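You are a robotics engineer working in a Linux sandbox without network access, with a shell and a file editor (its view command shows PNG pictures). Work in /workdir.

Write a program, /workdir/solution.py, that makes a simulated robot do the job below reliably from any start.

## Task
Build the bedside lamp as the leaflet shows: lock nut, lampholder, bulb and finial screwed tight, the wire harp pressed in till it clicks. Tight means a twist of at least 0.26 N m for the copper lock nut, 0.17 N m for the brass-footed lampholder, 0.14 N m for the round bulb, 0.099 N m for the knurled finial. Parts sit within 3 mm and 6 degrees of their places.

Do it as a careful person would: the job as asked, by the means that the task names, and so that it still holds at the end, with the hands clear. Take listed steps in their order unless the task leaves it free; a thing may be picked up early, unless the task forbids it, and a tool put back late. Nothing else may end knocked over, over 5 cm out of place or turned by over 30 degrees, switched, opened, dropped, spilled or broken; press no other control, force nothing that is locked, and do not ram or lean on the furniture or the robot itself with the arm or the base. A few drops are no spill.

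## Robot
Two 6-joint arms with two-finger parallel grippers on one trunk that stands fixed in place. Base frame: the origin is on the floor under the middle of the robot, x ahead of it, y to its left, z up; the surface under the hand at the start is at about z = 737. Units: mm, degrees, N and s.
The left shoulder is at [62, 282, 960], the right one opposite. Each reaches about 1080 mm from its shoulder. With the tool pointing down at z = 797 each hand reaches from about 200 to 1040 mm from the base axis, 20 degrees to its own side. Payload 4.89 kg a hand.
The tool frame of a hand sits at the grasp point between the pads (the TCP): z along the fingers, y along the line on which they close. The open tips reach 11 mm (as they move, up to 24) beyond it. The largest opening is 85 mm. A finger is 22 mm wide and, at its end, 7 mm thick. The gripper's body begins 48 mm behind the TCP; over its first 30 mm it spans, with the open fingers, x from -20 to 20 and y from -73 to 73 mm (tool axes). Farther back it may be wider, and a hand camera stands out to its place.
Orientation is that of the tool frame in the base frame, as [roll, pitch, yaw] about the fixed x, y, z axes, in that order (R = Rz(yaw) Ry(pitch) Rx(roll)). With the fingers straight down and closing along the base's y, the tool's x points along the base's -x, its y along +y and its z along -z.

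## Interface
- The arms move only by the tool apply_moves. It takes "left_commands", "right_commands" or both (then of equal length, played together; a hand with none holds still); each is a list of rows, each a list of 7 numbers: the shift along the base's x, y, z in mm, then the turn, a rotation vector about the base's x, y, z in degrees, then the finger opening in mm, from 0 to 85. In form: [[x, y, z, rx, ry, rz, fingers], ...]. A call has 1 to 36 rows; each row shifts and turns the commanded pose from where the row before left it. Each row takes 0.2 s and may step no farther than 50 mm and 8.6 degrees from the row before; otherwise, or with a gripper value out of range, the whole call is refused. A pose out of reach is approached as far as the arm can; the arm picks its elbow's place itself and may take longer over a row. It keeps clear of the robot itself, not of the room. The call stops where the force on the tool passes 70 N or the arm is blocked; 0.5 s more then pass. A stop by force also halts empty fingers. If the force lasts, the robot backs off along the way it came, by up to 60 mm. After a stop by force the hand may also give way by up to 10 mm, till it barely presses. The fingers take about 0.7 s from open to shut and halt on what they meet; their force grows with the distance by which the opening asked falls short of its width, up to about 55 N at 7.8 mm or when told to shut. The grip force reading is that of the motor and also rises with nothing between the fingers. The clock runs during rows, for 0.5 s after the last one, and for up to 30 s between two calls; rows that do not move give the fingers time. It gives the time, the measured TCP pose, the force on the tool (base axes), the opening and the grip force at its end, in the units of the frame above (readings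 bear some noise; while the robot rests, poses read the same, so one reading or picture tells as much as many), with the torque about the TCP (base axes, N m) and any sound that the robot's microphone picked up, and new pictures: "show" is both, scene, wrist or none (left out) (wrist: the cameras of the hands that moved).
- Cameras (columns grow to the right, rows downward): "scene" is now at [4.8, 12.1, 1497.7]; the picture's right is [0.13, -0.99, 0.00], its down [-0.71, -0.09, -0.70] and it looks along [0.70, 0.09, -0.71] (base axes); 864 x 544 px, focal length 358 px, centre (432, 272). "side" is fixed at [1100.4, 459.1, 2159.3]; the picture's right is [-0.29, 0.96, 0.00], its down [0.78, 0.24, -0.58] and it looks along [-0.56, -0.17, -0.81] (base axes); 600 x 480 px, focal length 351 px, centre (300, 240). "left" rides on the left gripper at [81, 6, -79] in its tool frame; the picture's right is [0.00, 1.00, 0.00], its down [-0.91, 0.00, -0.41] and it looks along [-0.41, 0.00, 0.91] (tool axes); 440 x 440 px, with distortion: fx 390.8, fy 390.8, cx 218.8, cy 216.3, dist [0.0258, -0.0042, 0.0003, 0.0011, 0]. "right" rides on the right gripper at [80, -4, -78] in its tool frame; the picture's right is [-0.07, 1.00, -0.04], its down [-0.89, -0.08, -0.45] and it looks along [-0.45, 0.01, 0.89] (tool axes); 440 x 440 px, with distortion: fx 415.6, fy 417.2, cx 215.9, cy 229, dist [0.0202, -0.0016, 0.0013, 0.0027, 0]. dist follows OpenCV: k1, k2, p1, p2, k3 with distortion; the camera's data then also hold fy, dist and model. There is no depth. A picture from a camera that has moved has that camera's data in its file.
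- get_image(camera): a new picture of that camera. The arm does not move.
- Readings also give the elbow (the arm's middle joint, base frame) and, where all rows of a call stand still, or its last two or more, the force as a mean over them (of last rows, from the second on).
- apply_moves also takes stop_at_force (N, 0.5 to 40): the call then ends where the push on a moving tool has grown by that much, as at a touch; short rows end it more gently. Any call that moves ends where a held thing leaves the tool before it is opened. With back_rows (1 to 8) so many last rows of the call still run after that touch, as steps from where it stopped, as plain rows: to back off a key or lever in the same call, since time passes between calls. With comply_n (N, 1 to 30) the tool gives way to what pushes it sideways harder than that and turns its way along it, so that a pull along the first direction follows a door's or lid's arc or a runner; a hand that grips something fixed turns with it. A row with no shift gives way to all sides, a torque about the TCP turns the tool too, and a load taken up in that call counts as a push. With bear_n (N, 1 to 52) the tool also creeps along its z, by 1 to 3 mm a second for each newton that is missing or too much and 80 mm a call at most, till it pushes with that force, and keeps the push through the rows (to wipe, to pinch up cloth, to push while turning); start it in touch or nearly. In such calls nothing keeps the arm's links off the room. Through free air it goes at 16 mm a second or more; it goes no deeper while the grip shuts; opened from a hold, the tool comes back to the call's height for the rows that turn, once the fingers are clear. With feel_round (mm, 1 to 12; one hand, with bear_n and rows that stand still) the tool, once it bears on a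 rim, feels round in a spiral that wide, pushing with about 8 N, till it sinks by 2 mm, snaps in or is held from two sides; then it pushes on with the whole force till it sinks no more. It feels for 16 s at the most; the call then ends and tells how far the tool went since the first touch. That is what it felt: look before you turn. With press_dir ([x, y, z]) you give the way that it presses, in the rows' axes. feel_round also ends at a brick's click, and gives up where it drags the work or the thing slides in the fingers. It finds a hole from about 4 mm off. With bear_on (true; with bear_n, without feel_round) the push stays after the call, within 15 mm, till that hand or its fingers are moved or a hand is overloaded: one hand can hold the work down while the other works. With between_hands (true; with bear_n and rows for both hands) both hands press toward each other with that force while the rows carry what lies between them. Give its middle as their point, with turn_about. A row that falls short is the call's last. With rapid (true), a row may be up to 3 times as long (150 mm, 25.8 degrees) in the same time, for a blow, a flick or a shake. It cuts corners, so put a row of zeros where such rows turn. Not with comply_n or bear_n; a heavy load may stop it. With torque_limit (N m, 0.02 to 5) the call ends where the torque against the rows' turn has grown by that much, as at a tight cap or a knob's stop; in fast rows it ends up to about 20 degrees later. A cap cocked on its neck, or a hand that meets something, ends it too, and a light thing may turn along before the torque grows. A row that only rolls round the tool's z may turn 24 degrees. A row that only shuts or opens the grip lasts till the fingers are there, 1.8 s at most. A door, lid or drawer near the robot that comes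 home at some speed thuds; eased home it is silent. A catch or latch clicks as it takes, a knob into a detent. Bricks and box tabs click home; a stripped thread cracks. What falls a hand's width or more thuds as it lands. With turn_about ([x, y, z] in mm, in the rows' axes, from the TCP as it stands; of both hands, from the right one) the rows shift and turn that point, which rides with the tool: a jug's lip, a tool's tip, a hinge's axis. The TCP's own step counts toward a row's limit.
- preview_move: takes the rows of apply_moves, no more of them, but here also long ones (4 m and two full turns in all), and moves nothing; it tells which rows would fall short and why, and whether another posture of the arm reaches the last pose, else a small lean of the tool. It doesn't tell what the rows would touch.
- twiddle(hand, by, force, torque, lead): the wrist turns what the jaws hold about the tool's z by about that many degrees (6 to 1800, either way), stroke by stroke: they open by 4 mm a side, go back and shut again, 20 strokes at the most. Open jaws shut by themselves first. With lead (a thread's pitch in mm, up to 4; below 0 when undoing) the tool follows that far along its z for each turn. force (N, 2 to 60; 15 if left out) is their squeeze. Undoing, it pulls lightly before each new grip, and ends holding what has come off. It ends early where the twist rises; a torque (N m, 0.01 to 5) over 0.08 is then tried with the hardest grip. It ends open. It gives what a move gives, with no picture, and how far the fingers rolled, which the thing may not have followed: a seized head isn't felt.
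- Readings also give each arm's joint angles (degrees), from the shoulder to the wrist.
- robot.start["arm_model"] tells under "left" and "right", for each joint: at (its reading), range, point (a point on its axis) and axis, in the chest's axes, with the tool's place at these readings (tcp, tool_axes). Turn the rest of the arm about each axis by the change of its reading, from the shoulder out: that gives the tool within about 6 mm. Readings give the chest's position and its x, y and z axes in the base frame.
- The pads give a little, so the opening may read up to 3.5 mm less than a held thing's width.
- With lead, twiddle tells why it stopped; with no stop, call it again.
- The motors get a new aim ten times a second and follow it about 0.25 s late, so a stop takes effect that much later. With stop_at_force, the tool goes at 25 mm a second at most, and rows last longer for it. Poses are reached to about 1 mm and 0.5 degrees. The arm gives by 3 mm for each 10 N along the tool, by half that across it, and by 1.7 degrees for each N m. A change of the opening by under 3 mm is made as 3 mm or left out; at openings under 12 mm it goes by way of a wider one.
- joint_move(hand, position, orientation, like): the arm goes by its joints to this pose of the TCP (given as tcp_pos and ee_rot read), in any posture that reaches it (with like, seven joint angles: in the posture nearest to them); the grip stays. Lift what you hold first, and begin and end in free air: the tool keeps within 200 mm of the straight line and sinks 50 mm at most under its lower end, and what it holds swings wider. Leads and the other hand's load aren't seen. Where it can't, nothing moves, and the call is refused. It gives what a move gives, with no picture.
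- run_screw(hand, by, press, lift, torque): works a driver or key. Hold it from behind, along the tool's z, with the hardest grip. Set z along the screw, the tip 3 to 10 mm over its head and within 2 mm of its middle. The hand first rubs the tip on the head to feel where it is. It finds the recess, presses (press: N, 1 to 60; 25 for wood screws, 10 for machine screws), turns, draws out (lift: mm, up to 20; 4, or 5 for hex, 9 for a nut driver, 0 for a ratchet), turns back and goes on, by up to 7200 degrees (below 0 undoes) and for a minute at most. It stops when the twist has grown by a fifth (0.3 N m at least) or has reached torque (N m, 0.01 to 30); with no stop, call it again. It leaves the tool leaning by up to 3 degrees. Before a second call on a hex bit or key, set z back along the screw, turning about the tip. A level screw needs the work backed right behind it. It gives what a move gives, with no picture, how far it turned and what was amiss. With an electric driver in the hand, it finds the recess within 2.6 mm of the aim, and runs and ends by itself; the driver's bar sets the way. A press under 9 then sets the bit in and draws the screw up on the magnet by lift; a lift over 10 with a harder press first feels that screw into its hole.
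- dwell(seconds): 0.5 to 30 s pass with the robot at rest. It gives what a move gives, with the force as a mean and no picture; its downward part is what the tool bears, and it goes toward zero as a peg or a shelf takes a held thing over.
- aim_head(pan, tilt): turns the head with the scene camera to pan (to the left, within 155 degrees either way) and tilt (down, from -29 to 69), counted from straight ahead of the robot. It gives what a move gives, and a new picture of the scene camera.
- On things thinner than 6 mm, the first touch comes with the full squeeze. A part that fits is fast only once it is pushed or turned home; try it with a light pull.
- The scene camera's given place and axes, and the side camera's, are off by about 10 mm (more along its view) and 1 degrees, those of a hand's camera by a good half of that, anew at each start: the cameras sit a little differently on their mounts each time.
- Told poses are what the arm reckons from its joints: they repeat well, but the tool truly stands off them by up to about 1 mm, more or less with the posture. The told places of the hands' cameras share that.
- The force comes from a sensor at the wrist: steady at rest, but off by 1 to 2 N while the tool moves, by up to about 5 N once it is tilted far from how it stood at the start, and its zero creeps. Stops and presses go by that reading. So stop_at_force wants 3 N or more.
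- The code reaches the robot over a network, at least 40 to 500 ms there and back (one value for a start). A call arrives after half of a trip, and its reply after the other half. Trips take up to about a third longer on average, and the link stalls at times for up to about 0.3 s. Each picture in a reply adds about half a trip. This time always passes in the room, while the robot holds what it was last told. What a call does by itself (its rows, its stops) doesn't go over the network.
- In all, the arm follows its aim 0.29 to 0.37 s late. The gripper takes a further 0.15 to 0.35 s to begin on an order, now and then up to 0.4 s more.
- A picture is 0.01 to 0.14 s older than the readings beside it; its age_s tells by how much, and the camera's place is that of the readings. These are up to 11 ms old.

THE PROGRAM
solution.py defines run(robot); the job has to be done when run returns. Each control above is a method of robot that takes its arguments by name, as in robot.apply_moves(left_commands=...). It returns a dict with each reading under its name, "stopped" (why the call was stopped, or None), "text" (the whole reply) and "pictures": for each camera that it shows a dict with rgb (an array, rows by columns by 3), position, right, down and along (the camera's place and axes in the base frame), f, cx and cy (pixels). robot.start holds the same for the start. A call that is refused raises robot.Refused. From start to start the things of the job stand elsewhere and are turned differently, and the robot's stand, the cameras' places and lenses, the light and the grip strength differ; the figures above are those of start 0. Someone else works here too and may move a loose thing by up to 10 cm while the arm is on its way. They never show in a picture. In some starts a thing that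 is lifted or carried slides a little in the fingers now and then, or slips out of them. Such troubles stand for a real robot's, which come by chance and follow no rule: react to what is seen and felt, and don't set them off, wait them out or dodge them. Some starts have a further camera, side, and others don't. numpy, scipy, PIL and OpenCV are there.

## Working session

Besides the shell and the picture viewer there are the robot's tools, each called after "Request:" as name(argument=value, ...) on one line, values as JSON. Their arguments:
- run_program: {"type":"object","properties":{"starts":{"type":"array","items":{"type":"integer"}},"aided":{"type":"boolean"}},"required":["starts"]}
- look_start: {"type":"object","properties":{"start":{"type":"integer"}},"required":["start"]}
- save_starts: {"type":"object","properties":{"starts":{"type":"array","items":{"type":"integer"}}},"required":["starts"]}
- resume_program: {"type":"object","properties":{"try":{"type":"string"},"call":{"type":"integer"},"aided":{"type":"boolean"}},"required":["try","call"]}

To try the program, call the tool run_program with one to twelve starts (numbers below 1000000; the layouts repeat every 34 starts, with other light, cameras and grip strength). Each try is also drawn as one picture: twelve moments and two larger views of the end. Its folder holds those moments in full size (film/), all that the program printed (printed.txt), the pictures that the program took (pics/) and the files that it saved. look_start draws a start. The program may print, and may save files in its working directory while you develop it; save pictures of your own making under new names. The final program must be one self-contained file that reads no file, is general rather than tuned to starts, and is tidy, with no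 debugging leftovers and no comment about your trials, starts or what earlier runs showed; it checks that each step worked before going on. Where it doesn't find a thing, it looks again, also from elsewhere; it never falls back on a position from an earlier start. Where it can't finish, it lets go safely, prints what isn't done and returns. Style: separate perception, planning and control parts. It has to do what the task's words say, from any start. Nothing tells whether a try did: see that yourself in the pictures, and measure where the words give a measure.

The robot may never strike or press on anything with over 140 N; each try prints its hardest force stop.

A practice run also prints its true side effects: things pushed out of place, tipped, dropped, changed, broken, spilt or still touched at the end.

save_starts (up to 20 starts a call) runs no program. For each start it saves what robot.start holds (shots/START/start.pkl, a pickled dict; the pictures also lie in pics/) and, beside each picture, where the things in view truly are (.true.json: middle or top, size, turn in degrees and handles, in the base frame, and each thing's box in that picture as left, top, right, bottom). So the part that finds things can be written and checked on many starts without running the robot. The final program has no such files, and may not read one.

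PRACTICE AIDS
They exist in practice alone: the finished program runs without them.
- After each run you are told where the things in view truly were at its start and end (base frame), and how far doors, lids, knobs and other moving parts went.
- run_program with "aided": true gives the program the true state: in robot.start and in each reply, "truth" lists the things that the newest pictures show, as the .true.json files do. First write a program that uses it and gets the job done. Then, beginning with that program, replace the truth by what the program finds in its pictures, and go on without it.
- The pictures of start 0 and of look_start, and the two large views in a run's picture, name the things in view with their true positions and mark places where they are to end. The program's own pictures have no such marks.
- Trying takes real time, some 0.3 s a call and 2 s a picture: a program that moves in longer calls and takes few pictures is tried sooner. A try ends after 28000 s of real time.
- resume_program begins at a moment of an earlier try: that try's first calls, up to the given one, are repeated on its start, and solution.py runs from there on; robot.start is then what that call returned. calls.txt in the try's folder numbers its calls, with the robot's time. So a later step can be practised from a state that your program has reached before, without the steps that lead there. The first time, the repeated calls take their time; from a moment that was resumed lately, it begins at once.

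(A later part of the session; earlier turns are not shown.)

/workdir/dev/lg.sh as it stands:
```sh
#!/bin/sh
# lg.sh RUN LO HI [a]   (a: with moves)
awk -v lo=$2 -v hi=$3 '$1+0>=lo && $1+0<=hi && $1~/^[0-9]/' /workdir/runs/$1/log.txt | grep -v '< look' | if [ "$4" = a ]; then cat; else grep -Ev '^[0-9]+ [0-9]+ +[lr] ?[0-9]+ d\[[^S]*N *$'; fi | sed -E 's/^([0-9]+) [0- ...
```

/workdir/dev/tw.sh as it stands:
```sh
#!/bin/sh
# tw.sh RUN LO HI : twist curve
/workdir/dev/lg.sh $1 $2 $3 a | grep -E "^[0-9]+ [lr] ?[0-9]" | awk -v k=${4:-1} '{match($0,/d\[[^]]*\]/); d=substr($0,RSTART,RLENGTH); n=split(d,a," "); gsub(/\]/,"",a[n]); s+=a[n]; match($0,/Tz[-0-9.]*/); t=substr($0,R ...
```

```bash
cd /workdir && W=130 dev/lg.sh 025_start51 366 412 a | cut -c1-120; echo; W=130 dev/lg.sh 025_start48 328 368 a | cut -c1-120
```

```text
366 l 2 d[0 0 -0.1 0 0 -29] g17.8 torq0.08 -> [733.6 92.2 922.9] F[-0.4 -0.6 0.5] Tz0.02 w21.8 17.9N 
367 l36 d[0 0 -0.8 0 0 -285.2] g17.8 torq0.08 -> [733.3 91.7 922] F[-0.6 0.5 1] Tz0.02 w21.4 17.6N 
368 l 2 d[0 0 0 0 0 -15.8] g17.8 torq0.08 -> [733.3 91.8 922] F[0.3 0.2 1.4] Tz0.04 w21.4 17.1N 
369 l 1 d[0 0 0 0 0 0] g28.8 -> [733.3 91.8 922] F[0.1 -0.2 1.3] Tz0.01 w29.2 0.1N 
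370 l15 d[0 0 0 0 0 329.7] g28.8 -> [733.3 91.9 922.2] F[-0.3 0.5 0.5] Tz0.01 w29.2 0.1N 
371 l 1 d[0 0 0 0 0 0] g17.8 -> [733.4 92 922.3] F[-0.4 0.4 0.5] Tz-0.02 w22.2 18.3N 
372 l36 d[0 0 -0.8 0 0 -282.9] g17.8 torq0.08 -> [733.3 91.5 921.5] F[-0.4 0.4 0.6] Tz0.03 w21.4 16.5N 
373 l 6 d[0 0 -0.1 0 0 -47.1] g17.8 torq0.08 -> [733.5 91.8 921.4] F[-0.2 0.1 0.4] Tz-0.11 w21.4 17.2N STOP:row 6 (left 
373 > tighten 
374 l 1 d[0 0 0 0 0 0] g28.8 -> [733.5 91.8 921.4] F[-0.5 -0.1 0.4] Tz-0.02 w29.2 0.0N 
375 l 5 d[0 0 0 0 0 106.2] g28.8 -> [733.6 91.8 921.6] F[-0.3 0.1 0] Tz0.00 w29.2 0.1N 
376 l 3 d[0 0 0 0 0 0] g28.8 -> [733.6 91.9 921.6] F[-0.6 0.1 0.2] Tz-0.01 w29.2 0.2N 
377 l 1 d[0 0 0 0 0 0] g0.0 -> [733.7 91.9 921.7] F[0.2 0.4 0.2] Tz-0.01 w21.4 32.1N 
378 l 4 d[0 0 -6 0 0 0] g0.0 -> [733.7 91.9 921.6] F[-2.3 1 11.8] Tz-0.02 w21.4 32.3N 
379 l 1 d[0 0 0 0 0 -3.5] g0.0 -> [733.7 91.9 921.5] F[-2.3 1.4 11.3] Tz0.09 w21.4 31.7N 
380 l 1 d[0 0 0 0 0 -3.5] g0.0 -> [733.7 91.9 921.5] F[-2.2 0.8 12.3] Tz0.13 w21.4 31.5N 
381 l 1 d[0 0 0 0 0 -3.5] g0.0 -> [733.7 91.9 921.4] F[-2.2 1 12.6] Tz0.13 w21.4 32.1N 
382 l 1 d[0 0 0 0 0 -3.5] g0.0 -> [733.7 91.9 921.3] F[-1.7 0.8 11.6] Tz0.13 w21.8 32.2N 
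383 l 1 d[0 0 0 0 0 -3.5] g0.0 -> [733.8 91.9 921.2] F[-2.2 1.1 12.5] Tz0.21 w21.8 31.6N 
384 l 1 d[0 0 0 0 0 -3.5] g0.0 -> [733.8 91.9 921.2] F[-3 1.3 11.9] Tz0.19 w21.8 32.1N 
385 l 1 d[0 0 0 0 0 -3.5] g0.0 -> [733.8 92 921.1] F[-2.5 1.2 12.2] Tz0.25 w21.8 32.4N 
386 l 1 d[0 0 0 0 0 -3.5] g0.0 -> [733.8 91.9 921] F[-2.5 0.7 12] Tz0.26 w21.8 32.2N 
387 l 1 d[0 0 0 0 0 -3.5] g0.0 -> [733.8 91.9 920.9] F[-2.8 0.9 12.1] Tz0.30 w21.8 32.1N 
388 l 1 d[0 0 0 0 0 -3.5] g0.0 -> [734 91.9 920.7] F[-2.3 1.1 9.5] Tz0.34 w21.8 31.6N 
389 l 1 d[0 0 0 0 0 -3.5] g0.0 -> [733.9 91.9 920.6] F[-2.3 0.8 9.7] Tz0.31 w21.8 32.1N 
390 l 1 d[0 0 0 0 0 -3.5] g0.0 -> [733.7 92.1 920.2] F[-1.5 0.4 9.8] Tz0.26 w22.2 31.4N 
391 l 1 d[0 0 0 0 0 -3.5] g0.0 -> [733.8 92 919.8] F[-1.7 0.3 9.3] Tz0.18 w22.6 31.5N 
392 l 1 d[0 0 0 0 0 -3.5] g0.0 -> [733.7 91.9 919.5] F[-1.7 0.9 8.2] Tz0.21 w22.6 31.5N 
393 l 1 d[0 0 0 0 0 -3.5] g0.0 -> [733.7 91.9 919.2] F[-1.6 1 8.2] Tz0.17 w22.6 32.0N 
394 l 1 d[0 0 0 0 0 -3.5] g0.0 -> [733.6 91.8 918.8] F[-1.6 1 8] Tz0.10 w22.6 31.4N 
395 l 1 d[0 0 0 0 0 -3.5] g0.0 -> [733.6 91.8 918.5] F[-0.9 0.6 6.3] Tz0.07 w22.2 31.7N 
396 l 1 d[0 0 0 0 0 -3.5] g0.0 -> [733.6 91.8 918.1] F[-1.3 0.2 5.9] Tz-0.02 w21.8 31.6N 
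397 l 1 d[0 0 0 0 0 -3.5] g0.0 -> [733.6 91.8 917.8] F[-0.9 0.7 5.3] Tz0.04 w21.8 31.9N 
398 l 1 d[0 0 0 0 0 -3.5] g0.0 -> [733.6 91.9 917.7] F[-0.8 0.3 4.2] Tz0.07 w21.4 31.8N 
399 l 1 d[0 0 0 0 0 -3.5] g0.0 -> [733.6 91.8 917.6] F[-0.7 0.3 3.9] Tz0.15 w21.4 31.5N 
400 l 1 d[0 0 0 0 0 -3.5] g0.0 -> [733.6 91.8 917.5] F[-0.6 0.6 4.1] Tz0.28 w21.4 31.9N 
401 l 1 d[0 0 0 0 0 -3.5] g0.0 -> [733.6 91.8 917.3] F[-0.6 0.5 4.1] Tz0.38 w21.8 31.7N 
402 l 1 d[0 0 0 0 0 -3.5] g0.0 -> [733.7 91.8 917.1] F[-1.1 0.3 3.9] Tz0.30 w22.2 32.1N 
403 l 1 d[0 0 0 0 0 -3.5] g0.0 -> [733.7 91.8 917] F[-0.4 0.1 3.9] Tz0.26 w22.2 31.7N 
404 l 1 d[0 0 0 0 0 -3.5] g0.0 -> [733.6 91.8 916.7] F[-0.8 0.3 4] Tz0.21 w22.6 31.5N 
405 l 1 d[0 0 0 0 0 -3.5] g0.0 -> [733.6 91.8 916.6] F[-0.5 0.1 3.2] Tz0.18 w22.6 31.6N 
406 l 1 d[0 0 0 0 0 -3.5] g0.0 -> [733.6 91.8 916.5] F[-0.4 -0.2 3.6] Tz0.11 w22.2 31.6N 
407 l 4 d[0 0 6 0 0 0] g0.0 -> [733.5 91.8 916.5] F[-0.8 -0.7 -7.1] Tz-0.02 w22.2 31.6N 
407 < tighten 0.32
408 l 1 d[0 0 0 0 0 0] g28.8 -> [733.8 91.9 916.5] F[-0.5 -0.2 1.1] Tz-0.02 w29.2 0.0N 
409 l14 d[0 0 0 0 0 317.8] g28.8 -> [733.1 91.7 920.8] F[-0.5 0.2 0.1] Tz-0.01 w29.2 0.0N 
410 l 1 d[0 0 0 0 0 0] g17.8 -> [733.4 92.3 921.6] F[-0.4 3 0.6] Tz-0.03 w22.2 18.8N 
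411 l36 d[0 0 -0.8 0 0 -282.9] g17.8 torq0.08 -> [733.5 92.3 921.6] F[0.8 0.6 0.6] Tz-0.11 w21.4 17.6N STOP:row 3 (left 
411 > tighten 
412 l 1 d[0 0 0 0 0 0] g28.8 -> [733.6 92.3 921.6] F[0 0.4 0.6] Tz-0.01 w29.2 0.1N 

328 l 1 d[0 0 0 0 0 0] g18.8 -> [744 253.9 938.3] F[-0.8 -0.6 0.6] Tz0.00 w23.8 20.5N 
329 l36 d[0 0 -0.8 0 0 -282.9] g18.8 torq0.08 -> [743.7 254.1 937.6] F[-0.4 -1 0.9] Tz-0.01 w22.6 19.2N 
330 l 6 d[0 0 -0.1 0 0 -47.1] g18.8 torq0.08 -> [743.6 254.1 937.5] F[-0.9 -0.1 0.9] Tz0.03 w22.6 18.8N 
331 l 1 d[0 0 0 0 0 0] g29.8 -> [743.6 254.1 937.6] F[-0.5 -0.2 0.9] Tz0.03 w30.4 0.0N 
332 l15 d[0 0 0 0 0 330.1] g29.8 -> [743.7 254.1 937.6] F[-0.6 -0.3 1] Tz0.00 w30.4 0.1N 
333 l 1 d[0 0 0 0 0 0] g18.8 -> [743.7 254.2 937.7] F[-0.9 -0.2 1] Tz0.02 w23.8 23.9N 
334 l36 d[0 0 -0.8 0 0 -282.9] g18.8 torq0.08 -> [743.7 254.2 937.4] F[-0.6 -0.2 1.1] Tz-0.09 w22.6 21.6N STOP:row 15 (l
334 > tighten 
335 l 1 d[0 0 0 0 0 0] g29.8 -> [743.7 254.2 937.4] F[-0.7 -0.5 0.7] Tz0.01 w30.0 0.0N 
336 l 1 d[0 0 0 0 0 0] g29.8 -> [743.7 254.2 937.4] F[-0.4 -0.4 1.2] Tz0.00 w30.0 0.0N 
337 l 3 d[0 0 0 0 0 0] g29.8 -> [743.7 254.2 937.4] F[-0.8 -0.1 0.9] Tz0.00 w30.0 0.1N 
338 l 1 d[0 0 0 0 0 0] g0.0 -> [743.7 254.2 937.5] F[-0.6 -0.4 1] Tz0.01 w22.6 36.0N 
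339 l 4 d[0 0 -6 0 0 0] g0.0 -> [743.6 254.2 937.4] F[-3.2 0.1 13] Tz0.01 w22.6 35.7N 
340 l 1 d[0 0 0 0 0 -3.5] g0.0 -> [743.6 254.2 937.4] F[-3.2 -0.4 12.6] Tz0.12 w22.6 35.6N 
341 l 1 d[0 0 0 0 0 -3.5] g0.0 -> [743.6 254.2 937.3] F[-1.9 -0.4 12] Tz0.11 w22.6 36.2N 
342 l 1 d[0 0 0 0 0 -3.5] g0.0 -> [743.7 254.3 937.2] F[-2.8 -0.2 12.7] Tz0.16 w22.6 35.8N 
343 l 1 d[0 0 0 0 0 -3.5] g0.0 -> [743.7 254.3 937.1] F[-2.6 -0.2 12.6] Tz0.17 w22.6 35.4N 
344 l 1 d[0 0 0 0 0 -3.5] g0.0 -> [744 254.1 937.1] F[-3.1 -0.6 12.5] Tz0.19 w22.6 35.9N 
345 l 1 d[0 0 0 0 0 -3.5] g0.0 -> [744 254.1 937.1] F[-3.3 -0.5 13.1] Tz0.23 w22.6 36.0N 
346 l 1 d[0 0 0 0 0 -3.5] g0.0 -> [744.1 254.1 937] F[-2.2 -0.3 10.7] Tz0.25 w22.6 35.9N 
347 l 1 d[0 0 0 0 0 -3.5] g0.0 -> [744.1 254.1 936.9] F[-2.5 -0.2 11] Tz0.30 w22.6 35.6N 
348 l 1 d[0 0 0 0 0 -3.5] g0.0 -> [744.2 254.1 936.8] F[-1.7 -0.6 11.2] Tz0.32 w23.0 36.2N 
349 l 1 d[0 0 0 0 0 -3.5] g0.0 -> [744.2 254.1 936.7] F[-2.5 -0.6 11.4] Tz0.37 w23.0 35.4N 
350 l 1 d[0 0 0 0 0 -3.5] g0.0 -> [744.2 254.1 936.6] F[-2.1 -0.3 10.6] Tz0.39 w23.0 35.6N 
351 l 1 d[0 0 0 0 0 -3.5] g0.0 -> [744.3 254.2 936.2] F[-2.2 -0.4 10.4] Tz0.33 w23.8 35.4N 
352 l 1 d[0 0 0 0 0 -3.5] g0.0 -> [744.3 254.1 935.8] F[-2.9 -0.1 10.7] Tz0.27 w23.8 35.3N 
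353 l 1 d[0 0 0 0 0 -3.5] g0.0 -> [744.4 254.2 935.5] F[1.2 -0.7 8.3] Tz0.24 w24.2 36.1N 
354 l 1 d[0 0 0 0 0 -3.5] g0.0 -> [744.3 254.2 935.2] F[-1.8 0.2 8.6] Tz0.18 w24.2 35.0N 
355 l 1 d[0 0 0 0 0 -3.5] g0.0 -> [744.4 254 934.8] F[-1.1 -0.5 8.8] Tz0.15 w24.2 36.0N 
356 l 1 d[0 0 0 0 0 -3.5] g0.0 -> [744.1 254 934.6] F[-1.9 0.2 7.2] Tz0.06 w23.8 35.9N 
357 l 1 d[0 0 0 0 0 -3.5] g0.0 -> [744.2 254 934.4] F[-1.2 -0.5 6.9] Tz0.05 w23.8 35.8N 
358 l 1 d[0 0 0 0 0 -3.5] g0.0 -> [744.2 253.9 934.2] F[-1.4 -0.1 7.2] Tz0.00 w23.0 35.5N 
359 l 1 d[0 0 0 0 0 -3.5] g0.0 -> [744 253.9 933.8] F[0.1 -0.4 6.2] Tz0.14 w22.6 36.0N 
360 l 1 d[0 0 0 0 0 -3.5] g0.0 -> [744.4 254 933.3] F[-1.1 -1.3 4.7] Tz0.33 w22.6 35.4N 
361 l 1 d[0 0 0 0 0 -3.5] g0.0 -> [744.4 254 933] F[-1.5 -0.4 4.7] Tz0.42 w23.0 35.2N 
362 l 1 d[0 0 0 0 0 -3.5] g0.0 -> [744.4 253.9 932.6] F[-0.8 -0.8 4.5] Tz0.34 w23.8 35.5N 
363 l 1 d[0 0 0 0 0 -3.5] g0.0 -> [744.4 253.9 932.5] F[-0.9 -0.8 3.4] Tz0.30 w23.8 36.0N 
364 l 1 d[0 0 0 0 0 -3.5] g0.0 -> [744.4 253.9 932.3] F[-0.5 -0.8 3.4] Tz0.28 w23.8 35.7N 
365 l 1 d[0 0 0 0 0 -3.5] g0.0 -> [744.4 253.9 932.2] F[-0.1 -0.4 3.7] Tz0.22 w23.8 35.5N 
366 l 1 d[0 0 0 0 0 -3.5] g0.0 -> [744.3 253.9 932.1] F[-0.8 -0.7 3.9] Tz0.17 w23.8 36.3N 
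367 l 1 d[0 0 0 0 0 -3.5] g0.0 -> [744.1 253.9 932.1] F[-0.7 -0.9 4] Tz0.11 w23.8 36.0N 
368 l 4 d[0 0 6 0 0 0] g0.0 -> [744 253.9 932.1] F[-0.9 -1.1 -6.7] Tz0.01 w23.8 35.9N 
368 < tighten 0.37
368 < screw_down 0.37
```

```bash
cd /workdir && dev/tw.sh 025_start49 325 354; dev/tw.sh 025_start49 360 384; dev/tw.sh 025_start52 351 380;  dev/tw.sh 025_start51 417 445; W=130 dev/lg.sh 025_start49 320 354 a | cut -c1-120 | awk 'NR%3==0'
```

```text
-0:1 4:11 7:12 10:13 14:12 18:12 21:13 24:14 28:14 32:14 35:16 38:16 42:17 46:15 49:17 52:18 56:19 60:20 63:20 66:21 70:21 74:20 77:21 80:24 84:24 88:25 91:24 94:25 98:26 98:17 
-0:1 -0:1 -0:1 -0:11 4:26 7:25 10:26 14:27 18:28 21:28 24:31 28:31 32:33 35:31 38:31 42:34 46:32 49:35 52:35 56:35 60:36 63:37 66:82 70:68 70:64 
-0:-4 4:7 7:8 10:9 14:8 18:11 21:12 24:13 28:13 32:17 35:18 38:19 42:20 46:22 49:20 52:26 56:28 60:28 63:28 66:31 70:34 74:35 77:37 80:38 84:32 88:28 91:24 94:19 98:15 98:0 
4:24 7:26 10:26 14:21 18:18 21:9 24:11 28:4 32:-9 35:7 38:24 42:30 46:27 49:24 52:20 56:16 60:12 63:9 66:3 70:6 74:14 77:28 80:35 84:28 88:20 91:24 94:9 98:10 98:-3 
321 r 1 d[0 0 0 0 0 0] g30.1 -> [730.8 -74.7 929.2] F[0.6 -0.4 -0.3] Tz0.01 w30.0 0.1N 
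324 r 1 d[0 0 0 0 0 0] g0.0 -> [730.8 -74.7 929.3] F[0.5 -0.5 -0.2] Tz0.00 w23.9 90.5N 
327 r 1 d[0 0 0 0 0 -3.5] g0.0 -> [730.8 -74.7 929.3] F[-1.3 -1 11.2] Tz0.12 w23.9 90.6N 
330 r 1 d[0 0 0 0 0 -3.5] g0.0 -> [730.8 -74.8 929.2] F[-1.1 -0.9 11.7] Tz0.12 w23.9 91.1N 
333 r 1 d[0 0 0 0 0 -3.5] g0.0 -> [730.8 -74.8 929.2] F[-1.3 -0.5 12.2] Tz0.14 w23.9 91.0N 
336 r 1 d[0 0 0 0 0 -3.5] g0.0 -> [730.8 -74.8 929.2] F[-0.8 -0.9 11.4] Tz0.16 w23.9 90.6N 
339 r 1 d[0 0 0 0 0 -3.5] g0.0 -> [730.8 -74.8 929.1] F[-1.4 -1.2 10.3] Tz0.17 w23.9 90.3N 
342 r 1 d[0 0 0 0 0 -3.5] g0.0 -> [730.8 -74.7 929.1] F[-1.2 -1.7 11.3] Tz0.20 w23.9 91.3N 
345 r 1 d[0 0 0 0 0 -3.5] g0.0 -> [730.7 -74.7 929.1] F[-0.7 0.2 11.5] Tz0.21 w23.9 90.7N 
348 r 1 d[0 0 0 0 0 -3.5] g0.0 -> [730.7 -74.7 929.1] F[-2 0.1 11.3] Tz0.24 w23.9 90.3N 
351 r 1 d[0 0 0 0 0 -3.5] g0.0 -> [730.8 -74.7 929.1] F[-0.8 -0.1 11.8] Tz0.24 w23.9 90.9N 
354 r 4 d[0 0 6 0 0 0] g0.0 -> [730.7 -74.7 929] F[2.1 1.6 0.8] Tz0.17 w23.9 90.8N 
```

```bash
cd /workdir && awk '/^class Sight/,/^def calibrate|^def balance|^def match/' src/20_perception.py | head -190
```

```text
class Sight:
    """Views together with the known things that may hide something in them."""

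    def __init__(self, views, others=()):
        self.views, self.others, self._covers = list(views), list(others), {}

    def of(self, thing):
        """The views that may show the thing, each with the covers that may lie before it."""
        for view in self.views:
            if view.frames(thing):
                eye = view.pose.p
                ray = unit(thing.middle - eye)
                before = [other for other in self.others
                          if length(np.cross(other.middle - eye, ray)) < other.reach + thing.reach]
                for other in before:
                    if (view, other) not in self._covers:
                        self._covers[view, other] = Cover(other, view)
                yield view, view.covers + [self._covers[view, other] for other in before]

    def fit(self, thing, freedom, reaches=(4, 2.5, 1.5)):
        """The thing moved so that its outline lies on the edges of the pictures."""
        spread = np.r_[freedom.shift, np.radians(freedom.turn), freedom.scale]
        pivot = thing.middle if freedom.pivot is None else freedom.pivot
        moved = np.zeros(7)
        for reach in reaches:
            outlines = self.outlines(thing)
            for _ in range(2 if outlines else 0):
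                rows = []
                for outline in outlines:
                    outline.follow(thing)
                    gaps, trust = outline.gaps(reach)
                    pull = outline.pull()
                    levers = np.where(outline.on_sphere(thing)[:, None], thing.handle, outline.points) - pivot
                    rows.append(np.c_[pull @ freedom.axes, np.cross(levers, pull) @ freedom.axes,
                                      ((outline.points - thing.pose.p) * pull).sum(1), gaps, trust * outline.weights])
                rows = np.vstack(rows)
                step = robust_step(rows[:, :7] * spread, rows[:, 7], rows[:, 8] / 8, reach / 2.5, moved)
                moved += step
                step = step * spread
                shift = freedom.axes @ step[:3]
                pose = thing.pose.turned(turn(freedom.axes @ np.degrees(step[3:6])), pivot).shifted(shift)
                thing, pivot = Thing(thing.kind, pose, thing.scale * (1 + step[6])), pivot + shift
        return thing

    def evidence(self, thing):
        """For each view: how much of the thing is in sight, how well edges agree, how well colours agree."""
        rows = []
        for view, covers in self.of(thing):
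            outline = Outline(thing, view, covers)
            points, areas, paints = facing_skin(thing, view)
            pixels, seen = in_sight(thing, view, points, covers)
            if len(outline.points) > 5 and seen.sum() > 3:
                colours = agreement(sample(view.tones, pixels[seen]), paints[seen])
                rows.append(((areas[seen].sum() / areas.sum()) ** 2, outline.weakest_support(),
                             np.average(colours, weights=areas[seen])))
        return np.array(rows).reshape(-1, 3)

    def hue(self, thing):
        """How well the colours agree on as much of the thing as is in sight, up to 1."""
        shares, _, colours = self.evidence(thing).T
        return shares @ colours / (shares.sum() + 1e-9)

    def outlines(self, thing):
        outlines = [Outline(thing, view, covers) for view, covers in self.of(thing)]
        return [outline for outline in outlines if len(outline.points) > 5]

    def backing(self, thing, expected=0):
        """How well the pictures bear out the thing's outline, up to 1: what is in sight, or so many pixels at least."""
        outlines = self.outlines(thing)
        return sum(o.weights @ o.support() for o in outlines) / (max(extent(outlines), expected) + 30)

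    def detail(self, thing):
        """The evidence for a sphere's cap or bore: above 0 if their edges show, below if they should but don't."""
        return sum((o.weights * ~o.on_sphere(thing)) @ (o.support() - 0.05) for o in self.outlines(thing)) / 100

    def ribbing(self, bulb):
        """The like evidence for the ribs of the thread on the bulb's cap, in the views that can resolve them."""
        heights, total = np.linspace(2.5, 16.5, 30, endpoint=False), 0
        for view, covers in self.of(bulb):
            facing = bearing(bulb.pose.inverse(view.pose.p))
            lines = np.array([CAP_RADIUS * heading(facing + yaw) + np.outer(heights, Z) for yaw in range(-45, 46, 15)])
            pixels, seen = in_sight(bulb, view, bulb.place(lines.reshape(-1, 3)), covers)
            pixels, seen = pixels.reshape(len(lines), -1, 2), seen.reshape(len(lines), -1)
            span = pixels[:, -1:] - pixels[:, :1]
            slopes = sum(sample(slope, pixels)[..., 0] * unit(span)[..., k] for k, slope in enumerate(view.slopes))
            slopes *= seen / np.hypot(slopes, 1.5)
            waves = 2 * abs(slopes @ np.exp(2j * np.pi * heights / CAP_PITCH)) ** 2 / np.maximum(seen.sum(1), 18)
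            regularity = waves.sum() / ((slopes ** 2).sum() + 0.03 * seen.sum() + 1e-9)
            total += seen.mean() * np.clip((length(span).mean() - 18) / 10, 0, 1) * (regularity - 0.1)
        return total

    def track(self, thing, freedom, good=0.4, tries=10):
        """Like fit, but also from other starts within the freedom until a fit is good; with its backing.

        A fit gains nothing by turning faint edges out of sight.
        """
        expected = extent(self.outlines(thing))
        fitted = self.fit(thing, freedom)
        merit, best = self.backing(fitted, expected) + 0.02, fitted
        chance = np.random.default_rng(0).normal(size=(tries, 6)) * np.r_[freedom.shift, freedom.turn]
        for jump in [np.zeros(6), *chance]:
            pivot = thing.middle if freedom.pivot is None else freedom.pivot
            start = thing.pose.turned(turn(freedom.axes @ jump[3:]), pivot).shifted(freedom.axes @ jump[:3])
            fitted = self.fit(thing.at(start), freedom, (12, 6, 3, 1.5))
            merit, best = max((merit, best), (self.backing(fitted, expected), fitted), key=first)
            if merit > good:
                break
        return self.backing(best), best

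    def score(self, thing):
        """How sure it is that the thing is there, from 0 to about 0.9."""
        shares, edges, colours = self.evidence(thing).T
        return shares @ (np.maximum(edges, 0) * (0.25 + 0.75 * colours)) / (shares.sum() + 0.15) / thing.kind.contrast


def robust_step(slopes, gaps, weights, tolerance, moved):
    """Least squares that discounts stray gaps, with a unit prior on the sum of all steps."""
    step = np.zeros(slopes.shape[1])
    for width in (3 * tolerance, 1.5 * tolerance, tolerance, tolerance):
        weighted = slopes.T * (weights / (1 + ((gaps - slopes @ step) / width) ** 2) ** 2)
        step = np.linalg.solve(weighted @ slopes + np.eye(len(step)), weighted @ gaps - moved)
    return step


def calibrate(camera, views):
```

```bash
cd /workdir && for r in runs/02[1-5]*; do awk -v r=${r#runs/} '/> take .* bulb tool/{f=1} f&&/< track bulb/{match($0,/backing [-0-9.]*/); b=substr($0,RSTART+8,RLENGTH-8); match($0,/moved.*\] /); printf "%s %s %s %s\n", r,$1,b,substr($0,RSTART,RLENGTH); f=0}' $r/log.txt; done; grep -n "rolls" src/*.py | cut -c1-170
```

```text
022_start43 791 0.80 moved[-1.1 -0.4 0.4] turned[0.3 -0.1 0.9] 
023_start44 454 0.65 moved[-0.3 -0.1 0.1] turned[0 -0.1 -0.4] 
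023_start46 466 0.66 moved[0.3 -0.4 0.1] turned[0 -0.1 -0.7] 
023_start53 654 0.69 moved[0.1 -0.1 0.3] turned[-0 0.1 -1.3] 
023_start55 856 0.64 moved[-0.1 -0.9 -0.2] turned[0.1 0.1 3.5] 
025_start45 532 0.63 moved[-0.1 0 0.3] turned[-0 0 -0.2] 
025_start47 429 0.55 moved[-0.1 0.3 0.1] turned[0.1 -0 -0.2] 
025_start48 54 0.62 moved[0.2 -0.1 0.2] turned[-0 -0.1 -2] 
025_start48 509 0.19 moved[-11.1 -2.7 0.3] turned[2.2 -1.9 15.2] 
025_start48 511 0.11 moved[-11.5 3.7 0.2] turned[1 -1.8 -6.7] 
025_start48 566 0.58 moved[-0.8 -0.2 -0.3] turned[0 0 0] 
025_start49 498 0.59 moved[-0 0 -0.2] turned[0 0 1.7] 
025_start49 577 0.63 moved[-0.4 -1.7 -0.5] turned[0 -0 0] 
025_start50 452 0.72 moved[1.8 0.2 0.3] turned[0 0 0] 
025_start51 1011 0.51 moved[0.7 -0.7 -0.8] turned[0 0 0] 
025_start52 495 0.60 moved[0 -0.2 0.1] turned[-0.1 -0 -0.4] 
025_start54 486 0.63 moved[0.2 -1.1 0.6] turned[0 0 0] 
025_start54 492 0.54 moved[0.5 -0.5 0] turned[0.1 0 -1.8] 
025_start54 540 0.77 moved[-0.5 0 -0.1] turned[0 0 0] 
025_start54 546 0.59 moved[0.9 -0.4 -0.1] turned[-0 -0 -3.3] 
src/10_models.py:175:    rolls: tuple = ()  # if it is a sphere: the tilts worth trying
src/10_models.py:187:    Kind('ball', BALL, [waist(50, 18, 26)], fallen=(45, 90), reversible=True, rolls=(0, 30, 45, 60, 75, 90)),
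src/10_models.py:195:         rolls=(52, 70, 88, 107)),
src/20_perception.py:184:        return near & (self.edges[:, 12] == 0) & bool(thing.kind.rolls)
src/20_perception.py:429:        step = np.clip(450 / kind.shape.reach, 6, 30) * (2 if kind.rolls else 1)
src/20_perception.py:515:    tilt = (20 if thing.kind.rolls else 1.5) if thing.lying else 0
src/20_perception.py:517:                   pivot=thing.handle if thing.kind.rolls else None)
src/20_perception.py:535:    guesses = [rolled(yaw, tilt) for tilt in thing.kind.rolls
src/20_perception.py:572:        if found and kind.rolls and any(tilts):
src/20_perception.py:582:        centres = np.array([thing.handle if thing.kind.rolls else thing.middle for _, thing in guesses])
src/20_perception.py:801:    sway = 5 if held.kind.rolls or held.kind.period else 0.7
src/30_planning.py:248:    sphere = thing.kind.rolls and thing.lying
src/40_control.py:258:    arm.set_fingers(grasp.width - (6 if grasp.thing.kind.rolls else WIDE_OPEN))
src/50_job.py:115:                    if score <= SURE or (kind.rolls and thing.lying):
```

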